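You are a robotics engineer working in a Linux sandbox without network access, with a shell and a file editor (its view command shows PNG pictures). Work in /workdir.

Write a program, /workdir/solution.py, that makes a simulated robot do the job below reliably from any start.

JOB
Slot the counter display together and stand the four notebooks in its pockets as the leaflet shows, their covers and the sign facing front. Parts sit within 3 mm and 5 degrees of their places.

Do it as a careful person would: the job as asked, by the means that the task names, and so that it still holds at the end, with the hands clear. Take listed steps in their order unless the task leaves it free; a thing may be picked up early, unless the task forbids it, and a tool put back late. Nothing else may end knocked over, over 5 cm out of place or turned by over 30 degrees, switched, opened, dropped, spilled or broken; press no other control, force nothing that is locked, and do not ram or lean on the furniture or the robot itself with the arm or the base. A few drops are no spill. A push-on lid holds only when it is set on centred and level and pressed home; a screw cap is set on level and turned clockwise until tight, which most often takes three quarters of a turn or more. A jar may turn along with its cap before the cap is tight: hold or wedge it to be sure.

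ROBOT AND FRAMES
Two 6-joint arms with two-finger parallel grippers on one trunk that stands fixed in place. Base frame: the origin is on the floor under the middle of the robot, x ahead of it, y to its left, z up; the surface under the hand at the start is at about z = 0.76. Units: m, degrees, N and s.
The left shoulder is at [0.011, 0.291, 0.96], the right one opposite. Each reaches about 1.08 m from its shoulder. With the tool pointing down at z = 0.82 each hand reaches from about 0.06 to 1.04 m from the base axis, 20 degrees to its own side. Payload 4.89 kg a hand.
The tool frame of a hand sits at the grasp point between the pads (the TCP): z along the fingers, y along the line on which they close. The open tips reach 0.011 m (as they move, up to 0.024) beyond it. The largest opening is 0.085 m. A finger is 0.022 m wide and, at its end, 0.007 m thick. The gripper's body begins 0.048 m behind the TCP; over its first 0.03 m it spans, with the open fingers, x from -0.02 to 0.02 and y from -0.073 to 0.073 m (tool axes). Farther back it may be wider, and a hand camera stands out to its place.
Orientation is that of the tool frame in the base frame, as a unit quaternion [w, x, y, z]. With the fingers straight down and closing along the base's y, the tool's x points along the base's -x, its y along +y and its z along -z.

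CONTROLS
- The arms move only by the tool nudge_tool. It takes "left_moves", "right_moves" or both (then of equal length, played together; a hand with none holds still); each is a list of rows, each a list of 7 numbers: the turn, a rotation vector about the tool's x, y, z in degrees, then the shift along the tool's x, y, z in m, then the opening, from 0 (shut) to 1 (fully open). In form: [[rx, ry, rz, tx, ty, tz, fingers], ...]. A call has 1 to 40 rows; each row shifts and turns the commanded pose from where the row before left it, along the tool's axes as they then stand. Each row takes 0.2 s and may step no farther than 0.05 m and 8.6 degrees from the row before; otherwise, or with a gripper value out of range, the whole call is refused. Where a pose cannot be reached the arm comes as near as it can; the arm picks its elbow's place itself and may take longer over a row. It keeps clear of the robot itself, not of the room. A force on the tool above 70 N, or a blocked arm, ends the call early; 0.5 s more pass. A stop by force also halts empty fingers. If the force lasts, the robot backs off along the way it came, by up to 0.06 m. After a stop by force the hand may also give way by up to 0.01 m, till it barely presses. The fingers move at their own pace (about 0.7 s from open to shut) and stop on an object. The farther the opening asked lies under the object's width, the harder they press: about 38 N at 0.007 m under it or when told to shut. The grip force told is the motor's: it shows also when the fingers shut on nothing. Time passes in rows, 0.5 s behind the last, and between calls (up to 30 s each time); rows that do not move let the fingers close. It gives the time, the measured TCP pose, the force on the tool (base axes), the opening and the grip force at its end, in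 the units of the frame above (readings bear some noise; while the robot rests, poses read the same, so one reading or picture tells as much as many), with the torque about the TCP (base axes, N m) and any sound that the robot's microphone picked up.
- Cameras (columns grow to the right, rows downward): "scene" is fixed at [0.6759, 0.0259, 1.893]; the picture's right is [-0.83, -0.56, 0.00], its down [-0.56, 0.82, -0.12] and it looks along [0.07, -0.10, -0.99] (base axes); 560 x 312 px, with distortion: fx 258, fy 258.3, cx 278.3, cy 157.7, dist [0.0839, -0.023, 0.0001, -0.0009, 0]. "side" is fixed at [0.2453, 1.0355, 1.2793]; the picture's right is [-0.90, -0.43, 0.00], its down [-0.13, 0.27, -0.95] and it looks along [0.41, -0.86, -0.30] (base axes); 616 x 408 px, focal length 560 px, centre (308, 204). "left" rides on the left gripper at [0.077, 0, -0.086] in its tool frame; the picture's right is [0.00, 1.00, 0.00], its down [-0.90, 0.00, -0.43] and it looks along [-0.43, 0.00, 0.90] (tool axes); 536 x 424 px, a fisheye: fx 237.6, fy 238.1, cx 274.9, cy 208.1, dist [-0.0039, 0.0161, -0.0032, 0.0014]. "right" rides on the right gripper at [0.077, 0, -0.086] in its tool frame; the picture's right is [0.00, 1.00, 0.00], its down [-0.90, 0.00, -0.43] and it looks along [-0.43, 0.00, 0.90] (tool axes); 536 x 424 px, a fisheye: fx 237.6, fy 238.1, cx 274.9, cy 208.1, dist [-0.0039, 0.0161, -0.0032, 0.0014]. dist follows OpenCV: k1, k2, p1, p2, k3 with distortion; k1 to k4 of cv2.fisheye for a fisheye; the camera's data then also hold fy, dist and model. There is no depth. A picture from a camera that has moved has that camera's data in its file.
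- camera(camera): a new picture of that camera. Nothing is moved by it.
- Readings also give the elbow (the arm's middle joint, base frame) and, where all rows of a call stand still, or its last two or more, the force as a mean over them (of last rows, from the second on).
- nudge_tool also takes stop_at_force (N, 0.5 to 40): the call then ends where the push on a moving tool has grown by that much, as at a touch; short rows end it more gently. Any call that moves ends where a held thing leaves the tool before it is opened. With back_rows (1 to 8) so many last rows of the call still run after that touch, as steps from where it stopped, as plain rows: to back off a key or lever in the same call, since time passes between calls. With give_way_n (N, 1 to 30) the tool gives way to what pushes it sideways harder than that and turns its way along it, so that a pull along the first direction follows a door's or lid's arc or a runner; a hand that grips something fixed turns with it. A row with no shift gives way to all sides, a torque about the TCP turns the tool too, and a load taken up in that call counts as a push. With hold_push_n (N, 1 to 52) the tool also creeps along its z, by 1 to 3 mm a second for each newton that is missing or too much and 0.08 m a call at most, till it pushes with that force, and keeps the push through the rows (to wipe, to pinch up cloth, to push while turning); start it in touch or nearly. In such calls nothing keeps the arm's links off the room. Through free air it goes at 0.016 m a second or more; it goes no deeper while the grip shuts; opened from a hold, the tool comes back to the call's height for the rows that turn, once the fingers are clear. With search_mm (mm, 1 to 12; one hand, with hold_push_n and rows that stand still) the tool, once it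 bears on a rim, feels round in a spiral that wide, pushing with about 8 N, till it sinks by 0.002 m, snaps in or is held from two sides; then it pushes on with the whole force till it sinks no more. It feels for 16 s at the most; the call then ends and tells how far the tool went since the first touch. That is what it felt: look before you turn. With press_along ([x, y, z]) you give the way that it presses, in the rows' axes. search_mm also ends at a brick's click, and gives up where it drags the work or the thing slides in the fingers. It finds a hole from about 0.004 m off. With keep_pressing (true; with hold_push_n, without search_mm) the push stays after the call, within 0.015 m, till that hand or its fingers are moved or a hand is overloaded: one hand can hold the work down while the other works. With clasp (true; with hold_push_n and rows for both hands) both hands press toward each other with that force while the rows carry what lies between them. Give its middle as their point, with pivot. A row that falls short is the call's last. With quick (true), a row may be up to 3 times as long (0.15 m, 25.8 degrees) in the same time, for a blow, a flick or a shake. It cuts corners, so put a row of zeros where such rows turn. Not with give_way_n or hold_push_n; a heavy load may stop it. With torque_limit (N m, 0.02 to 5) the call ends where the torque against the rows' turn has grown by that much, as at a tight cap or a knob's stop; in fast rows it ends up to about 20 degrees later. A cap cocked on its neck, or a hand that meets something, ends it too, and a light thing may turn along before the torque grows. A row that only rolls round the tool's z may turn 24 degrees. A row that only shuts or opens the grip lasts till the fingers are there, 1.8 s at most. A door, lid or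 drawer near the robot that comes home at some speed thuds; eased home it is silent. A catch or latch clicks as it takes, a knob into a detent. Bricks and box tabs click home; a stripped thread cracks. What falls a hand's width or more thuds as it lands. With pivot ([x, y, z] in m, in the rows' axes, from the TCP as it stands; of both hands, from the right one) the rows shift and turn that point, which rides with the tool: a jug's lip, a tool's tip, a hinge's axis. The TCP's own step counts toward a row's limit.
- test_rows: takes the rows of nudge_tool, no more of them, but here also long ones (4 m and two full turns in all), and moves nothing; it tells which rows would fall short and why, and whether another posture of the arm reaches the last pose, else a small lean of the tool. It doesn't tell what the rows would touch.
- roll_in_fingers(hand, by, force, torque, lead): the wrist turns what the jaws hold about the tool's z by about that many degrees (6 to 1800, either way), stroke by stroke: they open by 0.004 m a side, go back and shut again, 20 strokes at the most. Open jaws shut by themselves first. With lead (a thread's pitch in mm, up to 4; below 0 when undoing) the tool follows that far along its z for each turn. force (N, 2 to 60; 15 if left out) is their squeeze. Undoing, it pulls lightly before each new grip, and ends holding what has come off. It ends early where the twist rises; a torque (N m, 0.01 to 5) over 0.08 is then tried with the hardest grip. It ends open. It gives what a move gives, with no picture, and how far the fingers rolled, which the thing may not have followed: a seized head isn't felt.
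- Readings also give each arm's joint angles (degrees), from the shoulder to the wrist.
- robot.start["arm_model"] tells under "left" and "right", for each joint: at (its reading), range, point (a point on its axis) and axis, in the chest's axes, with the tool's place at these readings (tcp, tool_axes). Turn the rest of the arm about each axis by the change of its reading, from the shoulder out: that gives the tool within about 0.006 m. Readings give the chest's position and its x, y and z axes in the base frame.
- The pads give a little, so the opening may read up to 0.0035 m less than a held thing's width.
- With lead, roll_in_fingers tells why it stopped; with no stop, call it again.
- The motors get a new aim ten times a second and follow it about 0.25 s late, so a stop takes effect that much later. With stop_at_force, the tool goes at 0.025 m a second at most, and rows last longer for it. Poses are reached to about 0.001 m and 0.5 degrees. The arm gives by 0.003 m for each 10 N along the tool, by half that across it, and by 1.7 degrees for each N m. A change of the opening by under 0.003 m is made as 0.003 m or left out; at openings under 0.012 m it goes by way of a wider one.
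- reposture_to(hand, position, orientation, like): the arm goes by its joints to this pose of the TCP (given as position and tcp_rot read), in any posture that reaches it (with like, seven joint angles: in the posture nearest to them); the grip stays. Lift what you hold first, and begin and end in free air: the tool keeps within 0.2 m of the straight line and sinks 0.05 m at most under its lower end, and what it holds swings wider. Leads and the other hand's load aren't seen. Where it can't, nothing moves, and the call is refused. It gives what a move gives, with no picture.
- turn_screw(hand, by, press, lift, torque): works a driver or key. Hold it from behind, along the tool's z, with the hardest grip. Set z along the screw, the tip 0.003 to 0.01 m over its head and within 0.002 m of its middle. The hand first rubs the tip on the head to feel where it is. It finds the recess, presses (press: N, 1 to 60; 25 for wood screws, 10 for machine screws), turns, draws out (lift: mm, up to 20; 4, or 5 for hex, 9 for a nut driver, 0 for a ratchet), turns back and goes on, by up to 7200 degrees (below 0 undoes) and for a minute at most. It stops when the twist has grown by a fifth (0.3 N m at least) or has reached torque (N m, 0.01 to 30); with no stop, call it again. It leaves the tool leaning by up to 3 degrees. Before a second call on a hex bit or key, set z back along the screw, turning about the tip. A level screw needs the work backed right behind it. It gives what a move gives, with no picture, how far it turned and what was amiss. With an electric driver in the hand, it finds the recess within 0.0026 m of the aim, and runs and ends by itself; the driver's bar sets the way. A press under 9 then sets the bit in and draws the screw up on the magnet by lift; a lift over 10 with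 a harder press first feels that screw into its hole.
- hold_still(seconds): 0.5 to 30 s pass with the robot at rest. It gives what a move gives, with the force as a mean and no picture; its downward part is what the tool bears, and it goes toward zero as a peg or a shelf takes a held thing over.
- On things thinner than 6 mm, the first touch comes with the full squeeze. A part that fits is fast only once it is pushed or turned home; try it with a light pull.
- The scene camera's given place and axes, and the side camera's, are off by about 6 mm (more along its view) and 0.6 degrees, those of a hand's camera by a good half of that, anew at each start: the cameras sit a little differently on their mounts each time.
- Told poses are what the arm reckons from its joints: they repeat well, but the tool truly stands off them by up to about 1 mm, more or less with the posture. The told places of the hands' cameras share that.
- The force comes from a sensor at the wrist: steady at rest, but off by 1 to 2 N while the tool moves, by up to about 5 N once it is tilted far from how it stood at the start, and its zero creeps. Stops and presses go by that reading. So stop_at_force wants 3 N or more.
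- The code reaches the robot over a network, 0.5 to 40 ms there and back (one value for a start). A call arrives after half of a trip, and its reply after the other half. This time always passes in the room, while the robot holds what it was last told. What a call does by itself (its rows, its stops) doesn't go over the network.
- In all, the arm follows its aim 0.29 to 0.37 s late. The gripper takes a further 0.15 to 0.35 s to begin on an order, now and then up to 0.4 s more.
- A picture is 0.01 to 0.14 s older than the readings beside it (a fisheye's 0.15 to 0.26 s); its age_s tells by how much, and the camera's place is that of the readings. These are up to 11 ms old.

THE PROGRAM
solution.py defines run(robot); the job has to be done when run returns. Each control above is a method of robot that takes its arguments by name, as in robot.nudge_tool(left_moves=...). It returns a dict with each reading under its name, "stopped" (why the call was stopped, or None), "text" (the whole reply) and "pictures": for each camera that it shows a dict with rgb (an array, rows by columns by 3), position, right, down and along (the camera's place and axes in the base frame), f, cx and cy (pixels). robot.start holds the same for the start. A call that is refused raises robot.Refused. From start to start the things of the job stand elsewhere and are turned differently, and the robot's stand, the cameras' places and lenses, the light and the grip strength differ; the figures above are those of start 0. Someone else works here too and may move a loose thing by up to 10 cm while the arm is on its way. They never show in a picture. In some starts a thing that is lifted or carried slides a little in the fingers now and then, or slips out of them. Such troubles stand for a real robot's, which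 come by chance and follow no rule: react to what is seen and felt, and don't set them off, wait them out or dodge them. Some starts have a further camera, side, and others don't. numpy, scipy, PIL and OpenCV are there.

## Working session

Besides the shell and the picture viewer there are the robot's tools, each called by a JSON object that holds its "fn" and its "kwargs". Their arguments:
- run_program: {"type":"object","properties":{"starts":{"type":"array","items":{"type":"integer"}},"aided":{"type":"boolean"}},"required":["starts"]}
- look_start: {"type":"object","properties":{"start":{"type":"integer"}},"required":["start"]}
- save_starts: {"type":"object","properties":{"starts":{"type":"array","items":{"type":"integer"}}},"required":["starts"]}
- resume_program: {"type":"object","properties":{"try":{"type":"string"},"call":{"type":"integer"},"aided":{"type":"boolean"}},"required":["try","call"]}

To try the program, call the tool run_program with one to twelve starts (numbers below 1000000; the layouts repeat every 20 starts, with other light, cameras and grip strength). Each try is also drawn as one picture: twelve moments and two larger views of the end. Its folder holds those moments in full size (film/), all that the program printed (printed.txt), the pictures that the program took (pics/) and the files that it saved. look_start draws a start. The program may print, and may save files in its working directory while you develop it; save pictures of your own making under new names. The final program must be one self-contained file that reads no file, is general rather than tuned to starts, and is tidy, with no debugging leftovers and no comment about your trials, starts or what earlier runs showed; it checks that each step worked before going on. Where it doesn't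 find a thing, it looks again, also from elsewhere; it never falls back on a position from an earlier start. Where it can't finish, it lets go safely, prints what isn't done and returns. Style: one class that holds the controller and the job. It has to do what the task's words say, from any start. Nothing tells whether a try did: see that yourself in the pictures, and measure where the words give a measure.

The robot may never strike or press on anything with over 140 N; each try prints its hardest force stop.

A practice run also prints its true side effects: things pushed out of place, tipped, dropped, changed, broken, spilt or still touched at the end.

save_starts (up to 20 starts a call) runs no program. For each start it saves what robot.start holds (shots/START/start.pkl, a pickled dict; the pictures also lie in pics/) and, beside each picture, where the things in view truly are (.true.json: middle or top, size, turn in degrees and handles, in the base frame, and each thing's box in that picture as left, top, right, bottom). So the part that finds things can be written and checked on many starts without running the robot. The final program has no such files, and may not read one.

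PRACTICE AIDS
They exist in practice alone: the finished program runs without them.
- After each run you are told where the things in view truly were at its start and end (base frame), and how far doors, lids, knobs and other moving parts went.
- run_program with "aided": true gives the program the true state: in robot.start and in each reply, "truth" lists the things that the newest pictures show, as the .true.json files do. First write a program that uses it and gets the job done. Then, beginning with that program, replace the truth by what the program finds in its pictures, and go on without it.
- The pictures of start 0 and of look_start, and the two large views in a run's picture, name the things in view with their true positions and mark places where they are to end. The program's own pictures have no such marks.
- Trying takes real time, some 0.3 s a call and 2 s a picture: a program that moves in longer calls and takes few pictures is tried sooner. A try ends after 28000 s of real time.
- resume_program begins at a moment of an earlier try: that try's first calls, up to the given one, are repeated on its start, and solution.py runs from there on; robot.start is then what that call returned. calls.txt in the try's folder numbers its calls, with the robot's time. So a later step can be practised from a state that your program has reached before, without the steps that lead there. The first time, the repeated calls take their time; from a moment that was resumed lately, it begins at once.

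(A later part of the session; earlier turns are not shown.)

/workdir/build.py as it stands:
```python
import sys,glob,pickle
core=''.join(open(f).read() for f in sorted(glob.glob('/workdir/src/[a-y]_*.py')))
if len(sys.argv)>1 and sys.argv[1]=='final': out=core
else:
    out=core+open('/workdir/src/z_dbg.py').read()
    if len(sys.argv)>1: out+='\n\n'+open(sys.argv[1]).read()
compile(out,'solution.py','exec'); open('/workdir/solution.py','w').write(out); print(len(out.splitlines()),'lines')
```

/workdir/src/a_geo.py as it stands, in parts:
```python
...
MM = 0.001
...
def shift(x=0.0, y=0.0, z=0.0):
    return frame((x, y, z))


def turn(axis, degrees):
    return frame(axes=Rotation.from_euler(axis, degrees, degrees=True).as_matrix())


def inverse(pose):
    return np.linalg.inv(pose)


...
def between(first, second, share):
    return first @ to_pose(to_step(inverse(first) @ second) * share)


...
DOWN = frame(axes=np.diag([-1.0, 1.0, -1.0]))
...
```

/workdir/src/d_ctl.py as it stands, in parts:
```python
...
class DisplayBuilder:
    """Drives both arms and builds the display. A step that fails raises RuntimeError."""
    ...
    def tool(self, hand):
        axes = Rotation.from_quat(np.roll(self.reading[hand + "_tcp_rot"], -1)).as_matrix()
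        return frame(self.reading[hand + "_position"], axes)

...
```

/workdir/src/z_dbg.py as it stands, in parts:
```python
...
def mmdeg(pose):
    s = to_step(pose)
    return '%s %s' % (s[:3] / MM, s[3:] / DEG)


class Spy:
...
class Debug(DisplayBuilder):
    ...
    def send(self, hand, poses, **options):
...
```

```bash
cd /workdir; grep -v "^\[" runs/007_start9/printed.txt | cut -c1-160 | head -62; grep -c . runs/007_start9/calls.txt
```

```text
start cmd [0. 0. 0.] [0. 0. 0.] got [-1.71 -0.52 -0.34] [-0.1  -0.11 -0.05] q [ 25.6  49.1  49.2  98.3  90.  -64.4]
still cmd [0. 0. 0.] [0. 0. 0.] got [-1.91 -0.52 -0.24] [-0.1  -0.11 -0.05] q [ 25.6  49.1  49.2  98.3  90.  -64.4]
y cmd [0.  0.3 0. ] [0. 0. 0.] got [-1.91 -0.52 -0.24] [-0.1  -0.11 -0.05] q [ 25.6  49.1  49.2  98.3  90.  -64.4]
y cmd [0.  0.6 0. ] [0. 0. 0.] got [-1.61  0.28 -0.44] [-0.1  -0.11 -0.05] q [ 25.5  49.   49.3  98.4  90.  -64.5]
y cmd [0.  0.9 0. ] [0. 0. 0.] got [-1.71  0.28 -0.54] [-0.1  -0.11 -0.05] q [ 25.5  49.   49.3  98.4  90.  -64.5]
y cmd [0.  1.2 0. ] [0. 0. 0.] got [-1.61  0.28 -0.44] [-0.1  -0.11 -0.05] q [ 25.5  49.   49.3  98.4  90.  -64.5]
y cmd [0.  1.5 0. ] [0. 0. 0.] got [-1.61  1.28 -0.64] [-0.1  -0.11 -0.05] q [ 25.4  48.9  49.5  98.5  90.  -64.5]
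y cmd [0. 2. 0.] [0. 0. 0.] got [-1.61  1.28 -0.64] [-0.1  -0.11 -0.05] q [ 25.4  48.9  49.5  98.5  90.  -64.5]
y cmd [0.  2.5 0. ] [0. 0. 0.] got [-1.51  2.18 -0.74] [-0.1  -0.11 -0.05] q [ 25.4  48.8  49.7  98.6  90.  -64.6]
y cmd [0. 3. 0.] [0. 0. 0.] got [-1.61  2.18 -0.74] [-0.1  -0.11 -0.05] q [ 25.4  48.8  49.7  98.6  90.  -64.6]
y cmd [0.  2.7 0. ] [0. 0. 0.] got [-1.61  2.18 -0.74] [-0.1  -0.11 -0.05] q [ 25.4  48.8  49.7  98.6  90.  -64.6]
y cmd [0.  2.4 0. ] [0. 0. 0.] got [-1.61  2.18 -0.74] [-0.1  -0.11 -0.05] q [ 25.4  48.8  49.7  98.6  90.  -64.6]
y cmd [0.  2.1 0. ] [0. 0. 0.] got [-1.71  1.28 -1.04] [-0.1  -0.11 -0.05] q [ 25.5  48.9  49.5  98.6  90.  -64.5]
y cmd [0.  1.8 0. ] [0. 0. 0.] got [-1.71  1.28 -0.94] [-0.1  -0.11 -0.05] q [ 25.5  48.9  49.5  98.5  90.  -64.5]
y cmd [0.  1.5 0. ] [0. 0. 0.] got [-1.71  1.28 -1.04] [-0.1  -0.11 -0.05] q [ 25.4  48.9  49.5  98.5  90.  -64.5]
y cmd [0. 1. 0.] [0. 0. 0.] got [-1.81  0.18 -0.04] [-0.1  -0.11 -0.05] q [ 25.5  49.   49.3  98.4  90.  -64.4]
y cmd [0.  0.5 0. ] [0. 0. 0.] got [-1.81  0.28 -0.04] [-0.1  -0.11 -0.05] q [ 25.5  49.   49.3  98.4  90.  -64.4]
y cmd [0. 0. 0.] [0. 0. 0.] got [-1.71 -0.82 -0.24] [-0.1  -0.11 -0.05] q [ 25.6  49.1  49.1  98.3  90.  -64.4]
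x cmd [0.3 0.  0. ] [0. 0. 0.] got [-1.61 -0.72 -0.14] [-0.1  -0.11 -0.05] q [ 25.6  49.1  49.1  98.3  90.  -64.4]
x cmd [0.6 0.  0. ] [0. 0. 0.] got [-1.61 -0.72 -0.14] [-0.1  -0.11 -0.05] q [ 25.6  49.1  49.1  98.3  90.  -64.4]
x cmd [0.9 0.  0. ] [0. 0. 0.] got [-0.81 -0.62 -0.34] [-0.1  -0.11 -0.05] q [ 25.6  49.2  48.8  98.2  90.  -64.4]
x cmd [1.2 0.  0. ] [0. 0. 0.] got [-0.81 -0.62 -0.34] [-0.1  -0.11 -0.05] q [ 25.6  49.2  48.8  98.2  90.  -64.4]
x cmd [1.5 0.  0. ] [0. 0. 0.] got [-0.81 -0.62 -0.34] [-0.1  -0.11 -0.05] q [ 25.6  49.2  48.8  98.2  90.  -64.4]
x cmd [2. 0. 0.] [0. 0. 0.] got [ 0.19 -0.52 -0.44] [-0.1  -0.11 -0.05] q [ 25.5  49.4  48.6  98.1  90.  -64.4]
x cmd [2.5 0.  0. ] [0. 0. 0.] got [ 0.19 -0.62 -0.34] [-0.1  -0.11 -0.05] q [ 25.5  49.4  48.6  98.1  90.  -64.4]
x cmd [3. 0. 0.] [0. 0. 0.] got [ 1.29 -0.82 -0.74] [-0.1  -0.11 -0.05] q [ 25.5  49.6  48.3  98.   90.  -64.5]
x cmd [2.7 0.  0. ] [0. 0. 0.] got [ 1.39 -0.82 -0.74] [-0.1  -0.11 -0.05] q [ 25.5  49.6  48.3  98.   90.  -64.5]
x cmd [2.4 0.  0. ] [0. 0. 0.] got [ 1.39 -0.82 -0.74] [-0.1  -0.11 -0.05] q [ 25.5  49.6  48.3  98.   90.  -64.5]
x cmd [2.1 0.  0. ] [0. 0. 0.] got [ 0.19 -1.02 -0.74] [-0.1  -0.11 -0.05] q [ 25.5  49.4  48.6  98.1  90.  -64.4]
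x cmd [1.8 0.  0. ] [0. 0. 0.] got [ 0.19 -0.92 -0.74] [-0.1  -0.11 -0.05] q [ 25.5  49.4  48.6  98.1  90.  -64.4]
x cmd [1.5 0.  0. ] [0. 0. 0.] got [ 0.09 -1.02 -0.74] [-0.1  -0.11 -0.05] q [ 25.5  49.4  48.6  98.1  90.  -64.4]
x cmd [1. 0. 0.] [0. 0. 0.] got [-0.61 -1.02 -0.94] [-0.1  -0.11 -0.05] q [ 25.6  49.3  48.9  98.2  90.  -64.4]
x cmd [0.5 0.  0. ] [0. 0. 0.] got [-0.61 -0.92 -1.04] [-0.1  -0.11 -0.05] q [ 25.6  49.3  48.9  98.2  90.  -64.4]
x cmd [0. 0. 0.] [0. 0. 0.] got [-1.51 -1.02 -0.04] [-0.1  -0.11 -0.05] q [ 25.6  49.1  49.   98.3  90.  -64.4]
z cmd [0.  0.  0.3] [0. 0. 0.] got [-1.51 -0.92 -0.04] [-0.1  -0.11 -0.05] q [ 25.6  49.1  49.   98.3  90.  -64.4]
z cmd [0.  0.  0.6] [0. 0. 0.] got [-1.51 -1.02 -0.04] [-0.1  -0.11 -0.05] q [ 25.6  49.1  49.   98.3  90.  -64.4]
z cmd [0.  0.  0.9] [0. 0. 0.] got [-1.51 -0.92 -0.04] [-0.1  -0.11 -0.05] q [ 25.6  49.1  49.   98.3  90.  -64.4]
z cmd [0.  0.  1.2] [0. 0. 0.] got [-1.81 -1.02  1.06] [-0.1  -0.11 -0.05] q [ 25.6  49.1  48.9  98.1  90.  -64.4]
z cmd [0.  0.  1.5] [0. 0. 0.] got [-1.81 -1.02  0.96] [-0.1  -0.11 -0.05] q [ 25.6  49.1  48.9  98.1  90.  -64.4]
z cmd [0. 0. 2.] [0. 0. 0.] got [-1.71 -0.12  1.66] [-0.1  -0.11 -0.05] q [ 25.5  49.   49.   98.1  90.  -64.4]
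z cmd [0.  0.  2.5] [0. 0. 0.] got [-1.71 -0.12  1.56] [-0.1  -0.11 -0.05] q [ 25.5  49.   49.   98.1  90.  -64.4]
z cmd [0. 0. 3.] [0. 0. 0.] got [-1.81 -0.22  2.36] [-0.1  -0.11 -0.05] q [ 25.5  49.   48.9  98.   90.  -64.4]
z cmd [0.  0.  2.7] [0. 0. 0.] got [-1.81 -0.22  2.36] [-0.1  -0.11 -0.05] q [ 25.5  49.   48.9  98.   90.  -64.4]
z cmd [0.  0.  2.4] [0. 0. 0.] got [-1.81 -0.22  2.36] [-0.1  -0.11 -0.05] q [ 25.5  49.   48.9  98.   90.  -64.4]
z cmd [0.  0.  2.1] [0. 0. 0.] got [-1.71 -0.22  1.16] [-0.1  -0.11 -0.05] q [ 25.5  49.   49.   98.2  90.  -64.4]
z cmd [0.  0.  1.8] [0. 0. 0.] got [-1.61 -0.22  1.26] [-0.1  -0.11 -0.05] q [ 25.5  49.   49.   98.1  90.  -64.4]
z cmd [0.  0.  1.5] [0. 0. 0.] got [-1.71 -0.22  1.26] [-0.1  -0.11 -0.05] q [ 25.5  49.   49.   98.1  90.  -64.4]
z cmd [0. 0. 1.] [0. 0. 0.] got [-1.61 -0.12  0.06] [-0.1  -0.11 -0.05] q [ 25.5  49.   49.2  98.3  90.  -64.4]
z cmd [0.  0.  0.5] [0. 0. 0.] got [-1.61 -0.12  0.16] [-0.1  -0.11 -0.05] q [ 25.5  49.   49.2  98.3  90.  -64.4]
z cmd [0. 0. 0.] [0. 0. 0.] got [-1.71 -0.12  0.16] [-0.1  -0.11 -0.05] q [ 25.5  49.   49.2  98.3  90.  -64.4]
rz cmd [0. 0. 0.] [-0.    0.   -0.15] got [-1.71 -0.22  0.06] [ 0.38 -0.11 -0.53] q [ 25.7  49.2  48.7  97.9  90.4 -64.8]
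rz cmd [0. 0. 0.] [-0.   0.  -0.3] got [-1.61 -0.22 -0.04] [ 0.38 -0.11 -0.53] q [ 25.7  49.2  48.8  97.9  90.4 -64.8]
rz cmd [0. 0. 0.] [-0.    0.   -0.45] got [-1.61 -0.22  0.06] [ 0.38 -0.11 -0.53] q [ 25.7  49.2  48.7  97.9  90.4 -64.8]
rz cmd [0. 0. 0.] [-0.   0.  -0.6] got [-1.61 -0.22  0.06] [ 0.38 -0.11 -0.53] q [ 25.7  49.2  48.7  97.9  90.4 -64.8]
rz cmd [0. 0. 0.] [-0.   0.  -0.9] got [-1.61 -0.22 -0.14] [ 0.38 -0.11 -1.02] q [ 25.7  49.2  48.8  97.9  90.4 -65.3]
rz cmd [0. 0. 0.] [-0.    0.   -0.75] got [-1.61 -0.22 -0.14] [ 0.38 -0.11 -1.02] q [ 25.7  49.2  48.8  97.9  90.4 -65.3]
rz cmd [0. 0. 0.] [-0.   0.  -0.6] got [-1.61 -0.22 -0.14] [ 0.38 -0.11 -1.02] q [ 25.7  49.2  48.8  97.9  90.4 -65.3]
rz cmd [0. 0. 0.] [-0.    0.   -0.45] got [-1.61 -0.22 -0.24] [ 0.38 -0.11 -0.53] q [ 25.7  49.2  48.8  98.   90.4 -64.8]
rz cmd [0. 0. 0.] [-0.   0.  -0.3] got [-1.61 -0.32 -0.24] [ 0.38 -0.11 -0.53] q [ 25.7  49.2  48.8  98.   90.4 -64.8]
rz cmd [0. 0. 0.] [-0.    0.   -0.15] got [-1.61 -0.22 -0.24] [ 0.38 -0.11 -0.53] q [ 25.7  49.2  48.8  98.   90.4 -64.8]
rz cmd [0. 0. 0.] [0. 0. 0.] got [-1.61 -0.22 -0.24] [ 0.38 -0.11 -0.53] q [ 25.7  49.2  48.8  98.   90.4 -64.8]
rx cmd [0. 0. 0.] [-0.    0.15  0.  ] got [-1.61 -0.32 -0.24] [ 0.38 -0.11 -0.53] q [ 25.7  49.2  48.8  98.   90.4 -64.8]
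394
```

```bash
cd /workdir; cat > x2.py <<'E'
def run(robot):
    J = Debug(Spy(robot))
    h = 'left'
    def raw(poses):
        DisplayBuilder.send(J, h, poses); J.aim[h] = poses[-1]
    def show(tag):
        d = inverse(A) @ J.tool(h)
        print(tag, 'cmd', mmdeg(inverse(A) @ J.aim[h]), 'got', mmdeg(d), 'world', J.tool(h)[:3, 3] / MM, J.reading[h + '_tcp_rot'])
    A = J.aim[h].copy()
    raw([A] * 3); show('start')
    for v in list(np.arange(1, 21) * 0.15) + list(3 - np.arange(1, 21) * 0.15):
        raw([A @ shift(y=v * MM)]); show('y')
    B = shift(0.5, 0.2, 1.1) @ turn('z', 33.3) @ turn('y', -17.7) @ DOWN
    raw([between(A, B, s) for s in np.arange(1, 11) / 10] + [B] * 3); A = B; show('B')
    for v in list(np.arange(1, 16) * 0.2) + list(3 - np.arange(1, 16) * 0.2):
        raw([A @ shift(y=v * MM)]); show('y')
    for v in list(np.arange(1, 16) * 0.1) + list(1.5 - np.arange(1, 16) * 0.1):
        raw([A @ turn('z', v)]); show('rz')
    print(J.reading['text'])
E
python3 build.py x2.py
```

```text
1581 lines
```

{"fn": "run_program", "kwargs": {"starts": [9], "aided": true}}

```text
start 9: the program ran to its end; ended at 89 s after 102 calls; force stops 0; side effects: none; picture: runs/008_start9/film.png
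truly, at the start (base frame, m): plywood cheek middle [0.8, -0.2, 0.816], turned -85.0 degrees; plywood cheek middle [0.803, -0.239, 0.816], turned -85.0 degrees; plywood cheek middle [0.806, -0.279, 0.816], turned -85.0 degrees; low cross panel middle [0.657, 0.229, 0.795], turned -56.0 degrees; medium cross panel middle [0.698, 0.257, 0.808], turned -56.0 degrees; tall cross panel middle [0.739, 0.285, 0.82], turned -56.0 degrees; display sign middle [0.778, 0.312, 0.881], turned -56.0 degrees; green display notebook middle [0.749, -0.399, 0.841], turned -88.0 degrees; purple display notebook middle [0.799, -0.397, 0.841], turned -88.0 degrees; red display notebook middle [0.848, -0.395, 0.841], turned -88.0 degrees; orange display notebook middle [0.898, -0.393, 0.841], turned -88.0 degrees; panel holder middle [0.719, 0.271, 0.775], turned -56.0 degrees
truly, at the end (base frame, m): plywood cheek middle [0.8, -0.2, 0.816], turned -85.0 degrees; plywood cheek middle [0.803, -0.239, 0.816], turned -85.0 degrees; plywood cheek middle [0.806, -0.279, 0.816], turned -85.0 degrees; low cross panel middle [0.657, 0.229, 0.795], turned -56.0 degrees; medium cross panel middle [0.698, 0.257, 0.808], turned -56.0 degrees; tall cross panel middle [0.739, 0.285, 0.82], turned -56.0 degrees; display sign middle [0.778, 0.312, 0.881], turned -56.0 degrees; green display notebook middle [0.749, -0.399, 0.841], turned -88.0 degrees; purple display notebook middle [0.799, -0.397, 0.841], turned -88.0 degrees; red display notebook middle [0.848, -0.395, 0.841], turned -88.0 degrees; orange display notebook middle [0.898, -0.393, 0.841], turned -88.0 degrees; panel holder middle [0.719, 0.271, 0.775], turned -56.0 degrees
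] [0.148, -0.274, 0.949, 0.044]
rz cmd [-0.  0. -0.] [-0.  -0.   1.1] got [-0.34  0.    0.11] [ 0.19 -0.07  1.06] world [ 500.3  200.2 1100. ] [0.148, -0.274, 0.949, 0.044]
rz cmd [-0.  0. -0.] [ 0. -0.  1.] got [-0.34  0.    0.11] [ 0.19 -0.07  1.06] world [ 500.3  200.2 1100. ] [0.148, -0.274, 0.949, 0.044]
rz cmd [-0.  0. -0.] [-0.  -0.   0.9] got [-0.34  0.    0.11] [ 0.19 -0.07  1.06] world [ 500.3  200.2 1100. ] [0.148, -0.274, 0.949, 0.044]
rz cmd [-0.  0. -0.] [-0.  -0.   0.8] got [-0.34  0.    0.11] [ 0.01 -0.1   0.61] world [ 500.3  200.2 1100. ] [0.148, -0.278, 0.948, 0.045]
rz cmd [-0.  0. -0.] [-0.  -0.   0.7] got [-0.34  0.    0.11] [ 0.01 -0.1   0.61] world [ 500.3  200.2 1100. ] [0.148, -0.278, 0.948, 0.045]
rz cmd [-0.  0. -0.] [-0.  -0.   0.6] got [-0.37  0.    0.01] [ 0.01 -0.1   0.61] world [ 500.3  200.2 1100.1] [0.148, -0.278, 0.948, 0.045]
rz cmd [-0.  0. -0.] [-0.  -0.   0.5] got [-0.34  0.    0.11] [ 0.01 -0.1   0.61] world [ 500.3  200.2 1100. ] [0.148, -0.278, 0.948, 0.045]
rz cmd [-0.  0. -0.] [-0.  -0.   0.4] got [-0.34  0.    0.11] [ 0.01 -0.1   0.61] world [ 500.3  200.2 1100. ] [0.148, -0.278, 0.948, 0.045]
rz cmd [-0.  0. -0.] [-0.  -0.   0.3] got [-0.34  0.    0.11] [ 0.01 -0.1   0.61] world [ 500.3  200.2 1100. ] [0.148, -0.278, 0.948, 0.045]
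rz cmd [-0.  0. -0.] [ 0.  -0.   0.2] got [-0.34  0.    0.11] [-0.17 -0.13  0.16] world [ 500.3  200.2 1100. ] [0.148, -0.282, 0.947, 0.046]
rz cmd [-0.  0. -0.] [ 0.  -0.   0.1] got [-0.37  0.    0.01] [-0.17 -0.13  0.16] world [ 500.3  200.2 1100.1] [0.148, -0.282, 0.947, 0.046]
rz cmd [-0.  0. -0.] [-0. -0. -0.] got [-0.37  0.    0.01] [-0.17 -0.13  0.16] world [ 500.3  200.2 1100.1] [0.148, -0.282, 0.947, 0.046]
time: 89.3
left_position: [0.5003, 0.2002, 1.1001]
left_tcp_rot: [0.148, -0.282, 0.947, 0.046]
left_ft_force: [-0.5, 0.5, -0.1]
left_wrist_torque: [-0.07, -0.08, -0.02]
left_finger_gap: 0.0852
left_grasp_force: 0.1
left_joint angles: [17.6, -5.8, 0.0, 106.4, 111.9, 103.8, 49.4]
left_elbow: [0.0169, 0.4261, 1.3828]
right_position: [0.4975, -0.2577, 1.1173]
right_tcp_rot: [0.0, 0.001, 1.0, 0.0]
right_ft_force: [0.0, -0.1, 0.5]
right_wrist_torque: [0.02, 0.0, -0.01]
right_finger_gap: 0.0852
right_grasp_force: 0.0
right_joint angles: [3.6, -6.0, 0.0, 99.4, 93.4, 90.0, 3.7]
right_elbow: [0.0151, -0.4159, 1.3831]
left joints allow a turn about the tool's z of: [220.0, -120.0]
chest position: [-0.0, 0.0001, 0.9601]
chest axes: [[1.0, 0.0, 0.0], [0.0, 1.0, 0.0], [0.0, 0.0, 1.0]]
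```

```bash
cd /workdir; grep -v "^\[" runs/008_start9/printed.txt | sed 's/  */ /g' | cut -c1-170
```

```text
start cmd [0. 0. 0.] [0. 0. 0.] got [0.1 0.1 0. ] [0. 0. 0.] world [ 546.8 122.4 1151. ] [0.0, 0.0, 1.0, 0.0]
y cmd [0. 0.15 0. ] [0. 0. 0.] got [0.1 0.1 0. ] [0. 0. 0.] world [ 546.8 122.4 1151. ] [0.0, 0.0, 1.0, 0.0]
y cmd [0. 0.3 0. ] [0. 0. 0.] got [0.1 0.1 0. ] [0. 0. 0.] world [ 546.8 122.4 1151. ] [0.0, 0.0, 1.0, 0.0]
y cmd [0. 0.45 0. ] [0. 0. 0.] got [0.1 0.1 0. ] [0. 0. 0.] world [ 546.8 122.4 1151. ] [0.0, 0.0, 1.0, 0.0]
y cmd [0. 0.6 0. ] [0. 0. 0.] got [0.1 0.1 0. ] [0. 0. 0.] world [ 546.8 122.4 1151. ] [0.0, 0.0, 1.0, 0.0]
y cmd [0. 0.75 0. ] [0. 0. 0.] got [-0.2 1.2 0.3] [0. 0. 0.] world [ 547.1 123.5 1150.7] [0.0, 0.0, 1.0, 0.0]
y cmd [0. 0.9 0. ] [0. 0. 0.] got [-0.2 1.2 0.4] [0. 0. 0.] world [ 547.1 123.5 1150.6] [0.0, 0.0, 1.0, 0.0]
y cmd [0. 1.05 0. ] [0. 0. 0.] got [-0.2 1.2 0.4] [0. 0. 0.] world [ 547.1 123.5 1150.6] [0.0, 0.0, 1.0, 0.0]
y cmd [0. 1.2 0. ] [0. 0. 0.] got [-0.2 1.2 0.4] [0. 0. 0.] world [ 547.1 123.5 1150.6] [0.0, 0.0, 1.0, 0.0]
y cmd [0. 1.35 0. ] [0. 0. 0.] got [-0.2 1.2 0.4] [0. 0. 0.] world [ 547.1 123.5 1150.6] [0.0, 0.0, 1.0, 0.0]
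y cmd [0. 1.5 0. ] [0. 0. 0.] got [-0.1 1.2 0.4] [0. 0. 0.] world [ 547. 123.5 1150.6] [0.0, 0.0, 1.0, 0.0]
y cmd [0. 1.65 0. ] [0. 0. 0.] got [-0.2 1.2 0.3] [0. 0. 0.] world [ 547.1 123.5 1150.7] [0.0, 0.0, 1.0, 0.0]
y cmd [0. 1.8 0. ] [0. 0. 0.] got [-0.1 1.2 0.4] [0. 0. 0.] world [ 547. 123.5 1150.6] [0.0, 0.0, 1.0, 0.0]
y cmd [0. 1.95 0. ] [0. 0. 0.] got [-0.2 1.2 0.4] [0. 0. 0.] world [ 547.1 123.5 1150.6] [0.0, 0.0, 1.0, 0.0]
y cmd [0. 2.1 0. ] [0. 0. 0.] got [0.1 2.1 0.1] [0. 0. 0.] world [ 546.8 124.4 1150.9] [0.0, 0.0, 1.0, 0.0]
y cmd [0. 2.25 0. ] [0. 0. 0.] got [0.1 2.1 0.1] [0. 0. 0.] world [ 546.8 124.4 1150.9] [0.0, 0.0, 1.0, 0.0]
y cmd [0. 2.4 0. ] [0. 0. 0.] got [0.1 2.1 0.1] [0. 0. 0.] world [ 546.8 124.4 1150.9] [0.0, 0.0, 1.0, 0.0]
y cmd [0. 2.55 0. ] [0. 0. 0.] got [0.1 2.1 0.1] [0. 0. 0.] world [ 546.8 124.4 1150.9] [0.0, 0.0, 1.0, 0.0]
y cmd [0. 2.7 0. ] [0. 0. 0.] got [0.1 2.1 0.1] [0. 0. 0.] world [ 546.8 124.4 1150.9] [0.0, 0.0, 1.0, 0.0]
y cmd [0. 2.85 0. ] [0. 0. 0.] got [0.1 2.1 0.1] [0. 0. 0.] world [ 546.8 124.4 1150.9] [0.0, 0.0, 1.0, 0.0]
y cmd [0. 3. 0.] [0. 0. 0.] got [0.1 2.1 0.1] [0. 0. 0.] world [ 546.8 124.4 1150.9] [0.0, 0.0, 1.0, 0.0]
y cmd [0. 2.85 0. ] [0. 0. 0.] got [0.1 2.1 0.1] [0. 0. 0.] world [ 546.8 124.4 1150.9] [0.0, 0.0, 1.0, 0.0]
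y cmd [0. 2.7 0. ] [0. 0. 0.] got [0.1 2.1 0.1] [0. 0. 0.] world [ 546.8 124.4 1150.9] [0.0, 0.0, 1.0, 0.0]
y cmd [0. 2.55 0. ] [0. 0. 0.] got [0.1 2.1 0.1] [0. 0. 0.] world [ 546.8 124.4 1150.9] [0.0, 0.0, 1.0, 0.0]
y cmd [0. 2.4 0. ] [0. 0. 0.] got [0.1 2.1 0.1] [0. 0. 0.] world [ 546.8 124.4 1150.9] [0.0, 0.0, 1.0, 0.0]
y cmd [0. 2.25 0. ] [0. 0. 0.] got [0.1 2.1 0.1] [0. 0. 0.] world [ 546.8 124.4 1150.9] [0.0, 0.0, 1.0, 0.0]
y cmd [0. 2.1 0. ] [0. 0. 0.] got [0.1 2.1 0.1] [0. 0. 0.] world [ 546.8 124.4 1150.9] [0.0, 0.0, 1.0, 0.0]
y cmd [0. 1.95 0. ] [0. 0. 0.] got [0.1 2.1 0.1] [0. 0. 0.] world [ 546.8 124.4 1150.9] [0.0, 0.0, 1.0, 0.0]
y cmd [0. 1.8 0. ] [0. 0. 0.] got [0.1 1.2 0. ] [0. 0. 0.] world [ 546.8 123.5 1151. ] [0.0, 0.0, 1.0, 0.0]
y cmd [0. 1.65 0. ] [0. 0. 0.] got [0.1 1.2 0. ] [0. 0. 0.] world [ 546.8 123.5 1151. ] [0.0, 0.0, 1.0, 0.0]
y cmd [0. 1.5 0. ] [0. 0. 0.] got [0.1 1.2 0. ] [0. 0. 0.] world [ 546.8 123.5 1151. ] [0.0, 0.0, 1.0, 0.0]
y cmd [0. 1.35 0. ] [0. 0. 0.] got [0.1 1.2 0. ] [0. 0. 0.] world [ 546.8 123.5 1151. ] [0.0, 0.0, 1.0, 0.0]
y cmd [0. 1.2 0. ] [0. 0. 0.] got [0.1 1.2 0. ] [0. 0. 0.] world [ 546.8 123.5 1151. ] [0.0, 0.0, 1.0, 0.0]
y cmd [0. 1.05 0. ] [0. 0. 0.] got [0.1 1.2 0. ] [0. 0. 0.] world [ 546.8 123.5 1151. ] [0.0, 0.0, 1.0, 0.0]
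y cmd [0. 0.9 0. ] [0. 0. 0.] got [0.1 1.2 0. ] [0. 0. 0.] world [ 546.8 123.5 1151. ] [0.0, 0.0, 1.0, 0.0]
y cmd [0. 0.75 0. ] [0. 0. 0.] got [0.1 1.2 0. ] [0. 0. 0.] world [ 546.8 123.5 1151. ] [0.0, 0.0, 1.0, 0.0]
y cmd [0. 0.6 0. ] [0. 0. 0.] got [0.1 1.2 0. ] [0. 0. 0.] world [ 546.8 123.5 1151. ] [0.0, 0.0, 1.0, 0.0]
y cmd [0. 0.45 0. ] [0. 0. 0.] got [ 0.1 0.7 -0.1] [0. 0. 0.] world [ 546.8 123. 1151.1] [0.0, 0.0, 1.0, 0.0]
y cmd [0. 0.3 0. ] [0. 0. 0.] got [0.1 0.1 0.1] [0. 0. 0.] world [ 546.8 122.4 1150.9] [0.0, 0.0, 1.0, 0.0]
y cmd [0. 0.15 0. ] [0. 0. 0.] got [0.1 0.1 0.1] [0. 0. 0.] world [ 546.8 122.4 1150.9] [0.0, 0.0, 1.0, 0.0]
y cmd [0. 0. 0.] [0. 0. 0.] got [0.1 0.1 0.1] [0. 0. 0.] world [ 546.8 122.4 1150.9] [0.0, 0.0, 1.0, 0.0]
B cmd [-0. 0. -0.] [-0. -0. -0.] got [-0.21 -0.16 0.17] [0.2 0.22 0.1 ] world [ 500.3 200. 1099.9] [0.146, -0.282, 0.947, 0.042]
y cmd [-0. 0.2 -0. ] [-0. -0. -0.] got [-0.21 -0.16 0.17] [0.2 0.22 0.1 ] world [ 500.3 200. 1099.9] [0.146, -0.282, 0.947, 0.042]
y cmd [-0. 0.4 -0. ] [-0. -0. -0.] got [-0.09 1.19 0.34] [0.2 0.22 0.1 ] world [ 499.5 201.1 1099.7] [0.146, -0.282, 0.947, 0.042]
y cmd [-0. 0.6 -0. ] [-0. -0. -0.] got [-0.06 1.33 0.33] [0.2 0.22 0.1 ] world [ 499.4 201.2 1099.7] [0.146, -0.282, 0.947, 0.042]
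y cmd [-0. 0.8 -0. ] [-0. -0. -0.] got [-0.06 1.33 0.33] [0.2 0.22 0.1 ] world [ 499.4 201.2 1099.7] [0.146, -0.282, 0.947, 0.042]
y cmd [-0. 1. -0.] [-0. -0. -0.] got [-0.06 1.33 0.33] [0.2 0.22 0.1 ] world [ 499.4 201.2 1099.7] [0.146, -0.282, 0.947, 0.042]
y cmd [-0. 1.2 -0. ] [-0. -0. -0.] got [-0.06 1.33 0.33] [0.2 0.22 0.1 ] world [ 499.4 201.2 1099.7] [0.146, -0.282, 0.947, 0.042]
y cmd [-0. 1.4 -0. ] [-0. -0. -0.] got [-0.06 1.33 0.33] [0.2 0.22 0.1 ] world [ 499.4 201.2 1099.7] [0.146, -0.282, 0.947, 0.042]
y cmd [-0. 1.6 0. ] [-0. -0. -0.] got [-0.06 1.33 0.33] [0.2 0.22 0.1 ] world [ 499.4 201.2 1099.7] [0.146, -0.282, 0.947, 0.042]
y cmd [-0. 1.8 -0. ] [-0. -0. -0.] got [-0.5 2.22 0.48] [0.2 0.22 0.1 ] world [ 499.3 202.2 1099.7] [0.146, -0.282, 0.947, 0.042]
y cmd [-0. 2. 0.] [-0. -0. -0.] got [-0.53 2.22 0.38] [0.2 0.22 0.1 ] world [ 499.3 202.2 1099.8] [0.146, -0.282, 0.947, 0.042]
y cmd [-0. 2.2 -0. ] [-0. -0. -0.] got [0.18 2.72 0.15] [0.2 0.22 0.1 ] world [ 498.4 202.2 1099.8] [0.146, -0.282, 0.947, 0.042]
y cmd [-0. 2.4 0. ] [-0. -0. -0.] got [0.1 2.66 0.18] [0.2 0.22 0.1 ] world [ 498.5 202.2 1099.8] [0.146, -0.282, 0.947, 0.042]
y cmd [-0. 2.6 -0. ] [-0. -0. -0.] got [0.1 2.66 0.18] [0.2 0.22 0.1 ] world [ 498.5 202.2 1099.8] [0.146, -0.282, 0.947, 0.042]
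y cmd [-0. 2.8 0. ] [-0. -0. -0.] got [0.07 2.66 0.08] [0.2 0.22 0.1 ] world [ 498.5 202.2 1099.9] [0.146, -0.282, 0.947, 0.042]
y cmd [-0. 3. 0.] [-0. -0. -0.] got [-0.37 3.41 0.33] [0.2 0.22 0.1 ] world [ 498.5 203.1 1099.8] [0.146, -0.282, 0.947, 0.042]
y cmd [-0. 2.8 0. ] [-0. -0. -0.] got [-0.4 3.41 0.23] [0.2 0.22 0.1 ] world [ 498.5 203.1 1099.9] [0.146, -0.282, 0.947, 0.042]
y cmd [-0. 2.6 -0. ] [-0. -0. -0.] got [ 0.31 2.6 -0.1 ] [0.2 0.22 0.1 ] world [ 498.3 202. 1100. ] [0.146, -0.282, 0.947, 0.042]
y cmd [-0. 2.4 0. ] [-0. -0. -0.] got [ 0.34 2.6 -0. ] [0.2 0.22 0.1 ] world [ 498.3 202. 1099.9] [0.146, -0.282, 0.947, 0.042]
y cmd [-0. 2.2 -0. ] [-0. -0. -0.] got [ 0.31 2.6 -0.1 ] [0.2 0.22 0.1 ] world [ 498.3 202. 1100. ] [0.146, -0.282, 0.947, 0.042]
y cmd [-0. 2. 0.] [-0. -0. -0.] got [ 0.31 2.6 -0.1 ] [0.2 0.22 0.1 ] world [ 498.3 202. 1100. ] [0.146, -0.282, 0.947, 0.042]
y cmd [-0. 1.8 -0. ] [-0. -0. -0.] got [ 0.31 2.6 -0.1 ] [0.2 0.22 0.1 ] world [ 498.3 202. 1100. ] [0.146, -0.282, 0.947, 0.042]
y cmd [-0. 1.6 0. ] [-0. -0. -0.] got [-0.54 2.14 0.17] [0.2 0.22 0.1 ] world [ 499.3 202.1 1100. ] [0.146, -0.282, 0.947, 0.042]
y cmd [-0. 1.4 -0. ] [-0. -0. -0.] got [ 0.11 1.28 -0.04] [0.2 0.22 0.1 ] world [ 499.2 201. 1100. ] [0.146, -0.282, 0.947, 0.042]
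y cmd [-0. 1.2 -0. ] [-0. -0. -0.] got [ 0.11 1.28 -0.04] [0.2 0.22 0.1 ] world [ 499.2 201. 1100. ] [0.146, -0.282, 0.947, 0.042]
y cmd [-0. 1. -0.] [-0. -0. -0.] got [ 0.19 1.33 -0.06] [0.2 0.22 0.1 ] world [ 499.1 201. 1100. ] [0.146, -0.282, 0.947, 0.042]
y cmd [-0. 0.8 -0. ] [-0. -0. -0.] got [ 0.19 1.33 -0.06] [0.2 0.22 0.1 ] world [ 499.1 201. 1100. ] [0.146, -0.282, 0.947, 0.042]
y cmd [-0. 0.6 -0. ] [-0. -0. -0.] got [ 0.19 1.33 -0.06] [0.2 0.22 0.1 ] world [ 499.1 201. 1100. ] [0.146, -0.282, 0.947, 0.042]
y cmd [-0. 0.4 -0. ] [-0. -0. -0.] got [ 0.19 1.33 -0.06] [0.2 0.22 0.1 ] world [ 499.1 201. 1100. ] [0.146, -0.282, 0.947, 0.042]
y cmd [-0. 0.2 -0. ] [-0. -0. -0.] got [ 0.19 1.33 -0.06] [0.2 0.22 0.1 ] world [ 499.1 201. 1100. ] [0.146, -0.282, 0.947, 0.042]
y cmd [-0. 0. -0.] [-0. -0. -0.] got [-0.39 -0.05 0.23] [0.2 0.22 0.1 ] world [ 500.4 200.2 1099.9] [0.146, -0.282, 0.947, 0.042]
rz cmd [-0. 0. -0.] [ 0. -0. 0.1] got [-0.4 0.09 0.13] [0.2 0.22 0.1 ] world [ 500.3 200.3 1100. ] [0.146, -0.282, 0.947, 0.042]
rz cmd [-0. 0. -0.] [ 0. -0. 0.2] got [-0.4 0.09 0.13] [0.2 0.22 0.1 ] world [ 500.3 200.3 1100. ] [0.146, -0.282, 0.947, 0.042]
rz cmd [-0. 0. -0.] [-0. -0. 0.3] got [-0.4 0.09 0.13] [0.2 0.22 0.1 ] world [ 500.3 200.3 1100. ] [0.146, -0.282, 0.947, 0.042]
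rz cmd [-0. 0. -0.] [-0. -0. 0.4] got [-0.34 0. 0.11] [ 0.03 -0.1 0.72] world [ 500.3 200.2 1100. ] [0.148, -0.277, 0.948, 0.045]
rz cmd [-0. 0. -0.] [-0. -0. 0.5] got [-0.34 0. 0.11] [ 0.03 -0.1 0.72] world [ 500.3 200.2 1100. ] [0.148, -0.277, 0.948, 0.045]
rz cmd [-0. 0. -0.] [-0. -0. 0.6] got [-0.34 0. 0.11] [ 0.03 -0.1 0.72] world [ 500.3 200.2 1100. ] [0.148, -0.277, 0.948, 0.045]
rz cmd [-0. 0. -0.] [-0. -0. 0.7] got [-0.34 0. 0.11] [ 0.03 -0.1 0.72] world [ 500.3 200.2 1100. ] [0.148, -0.277, 0.948, 0.045]
rz cmd [-0. 0. -0.] [-0. -0. 0.8] got [-0.34 0. 0.11] [ 0.03 -0.1 0.72] world [ 500.3 200.2 1100. ] [0.148, -0.277, 0.948, 0.045]
rz cmd [-0. 0. -0.] [-0. -0. 0.9] got [-0.34 0. 0.11] [ 0.03 -0.1 0.72] world [ 500.3 200.2 1100. ] [0.148, -0.277, 0.948, 0.045]
rz cmd [-0. 0. -0.] [ 0. -0. 1.] got [-0.34 0. 0.11] [ 0.19 -0.07 1.06] world [ 500.3 200.2 1100. ] [0.148, -0.274, 0.949, 0.044]
rz cmd [-0. 0. -0.] [-0. -0. 1.1] got [-0.34 0. 0.11] [ 0.19 -0.07 1.06] world [ 500.3 200.2 1100. ] [0.148, -0.274, 0.949, 0.044]
rz cmd [-0. 0. -0.] [-0. -0. 1.2] got [-0.34 0. 0.11] [ 0.19 -0.07 1.06] world [ 500.3 200.2 1100. ] [0.148, -0.274, 0.949, 0.044]
rz cmd [-0. 0. -0.] [ 0. -0. 1.3] got [-0.34 0. 0.11] [ 0.19 -0.07 1.06] world [ 500.3 200.2 1100. ] [0.148, -0.274, 0.949, 0.044]
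rz cmd [-0. 0. -0.] [-0. -0. 1.4] got [-0.34 0. 0.11] [ 0.19 -0.07 1.06] world [ 500.3 200.2 1100. ] [0.148, -0.274, 0.949, 0.044]
rz cmd [-0. 0. -0.] [-0. -0. 1.5] got [-0.34 0. 0.11] [ 0.19 -0.07 1.06] world [ 500.3 200.2 1100. ] [0.148, -0.274, 0.949, 0.044]
rz cmd [-0. 0. -0.] [-0. -0. 1.4] got [-0.34 0. 0.11] [ 0.19 -0.07 1.06] world [ 500.3 200.2 1100. ] [0.148, -0.274, 0.949, 0.044]
rz cmd [-0. 0. -0.] [ 0. -0. 1.3] got [-0.34 0. 0.11] [ 0.19 -0.07 1.06] world [ 500.3 200.2 1100. ] [0.148, -0.274, 0.949, 0.044]
rz cmd [-0. 0. -0.] [-0. -0. 1.2] got [-0.34 0. 0.11] [ 0.19 -0.07 1.06] world [ 500.3 200.2 1100. ] [0.148, -0.274, 0.949, 0.044]
rz cmd [-0. 0. -0.] [-0. -0. 1.1] got [-0.34 0. 0.11] [ 0.19 -0.07 1.06] world [ 500.3 200.2 1100. ] [0.148, -0.274, 0.949, 0.044]
rz cmd [-0. 0. -0.] [ 0. -0. 1.] got [-0.34 0. 0.11] [ 0.19 -0.07 1.06] world [ 500.3 200.2 1100. ] [0.148, -0.274, 0.949, 0.044]
rz cmd [-0. 0. -0.] [-0. -0. 0.9] got [-0.34 0. 0.11] [ 0.19 -0.07 1.06] world [ 500.3 200.2 1100. ] [0.148, -0.274, 0.949, 0.044]
rz cmd [-0. 0. -0.] [-0. -0. 0.8] got [-0.34 0. 0.11] [ 0.01 -0.1 0.61] world [ 500.3 200.2 1100. ] [0.148, -0.278, 0.948, 0.045]
rz cmd [-0. 0. -0.] [-0. -0. 0.7] got [-0.34 0. 0.11] [ 0.01 -0.1 0.61] world [ 500.3 200.2 1100. ] [0.148, -0.278, 0.948, 0.045]
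rz cmd [-0. 0. -0.] [-0. -0. 0.6] got [-0.37 0. 0.01] [ 0.01 -0.1 0.61] world [ 500.3 200.2 1100.1] [0.148, -0.278, 0.948, 0.045]
rz cmd [-0. 0. -0.] [-0. -0. 0.5] got [-0.34 0. 0.11] [ 0.01 -0.1 0.61] world [ 500.3 200.2 1100. ] [0.148, -0.278, 0.948, 0.045]
rz cmd [-0. 0. -0.] [-0. -0. 0.4] got [-0.34 0. 0.11] [ 0.01 -0.1 0.61] world [ 500.3 200.2 1100. ] [0.148, -0.278, 0.948, 0.045]
rz cmd [-0. 0. -0.] [-0. -0. 0.3] got [-0.34 0. 0.11] [ 0.01 -0.1 0.61] world [ 500.3 200.2 1100. ] [0.148, -0.278, 0.948, 0.045]
rz cmd [-0. 0. -0.] [ 0. -0. 0.2] got [-0.34 0. 0.11] [-0.17 -0.13 0.16] world [ 500.3 200.2 1100. ] [0.148, -0.282, 0.947, 0.046]
rz cmd [-0. 0. -0.] [ 0. -0. 0.1] got [-0.37 0. 0.01] [-0.17 -0.13 0.16] world [ 500.3 200.2 1100.1] [0.148, -0.282, 0.947, 0.046]
rz cmd [-0. 0. -0.] [-0. -0. -0.] got [-0.37 0. 0.01] [-0.17 -0.13 0.16] world [ 500.3 200.2 1100.1] [0.148, -0.282, 0.947, 0.046]
time: 89.3
left_position: [0.5003, 0.2002, 1.1001]
left_tcp_rot: [0.148, -0.282, 0.947, 0.046]
left_ft_force: [-0.5, 0.5, -0.1]
left_wrist_torque: [-0.07, -0.08, -0.02]
left_finger_gap: 0.0852
left_grasp_force: 0.1
left_joint angles: [17.6, -5.8, 0.0, 106.4, 111.9, 103.8, 49.4]
left_elbow: [0.0169, 0.4261, 1.3828]
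right_position: [0.4975, -0.2577, 1.1173]
right_tcp_rot: [0.0, 0.001, 1.0, 0.0]
right_ft_force: [0.0, -0.1, 0.5]
right_wrist_torque: [0.02, 0.0, -0.01]
right_finger_gap: 0.0852
right_grasp_force: 0.0
right_joint angles: [3.6, -6.0, 0.0, 99.4, 93.4, 90.0, 3.7]
right_elbow: [0.0151, -0.4159, 1.3831]
left joints allow a turn about the tool's z of: [220.0, -120.0]
chest position: [-0.0, 0.0001, 0.9601]
chest axes: [[1.0, 0.0, 0.0], [0.0, 1.0, 0.0], [0.0, 0.0, 1.0]]
```

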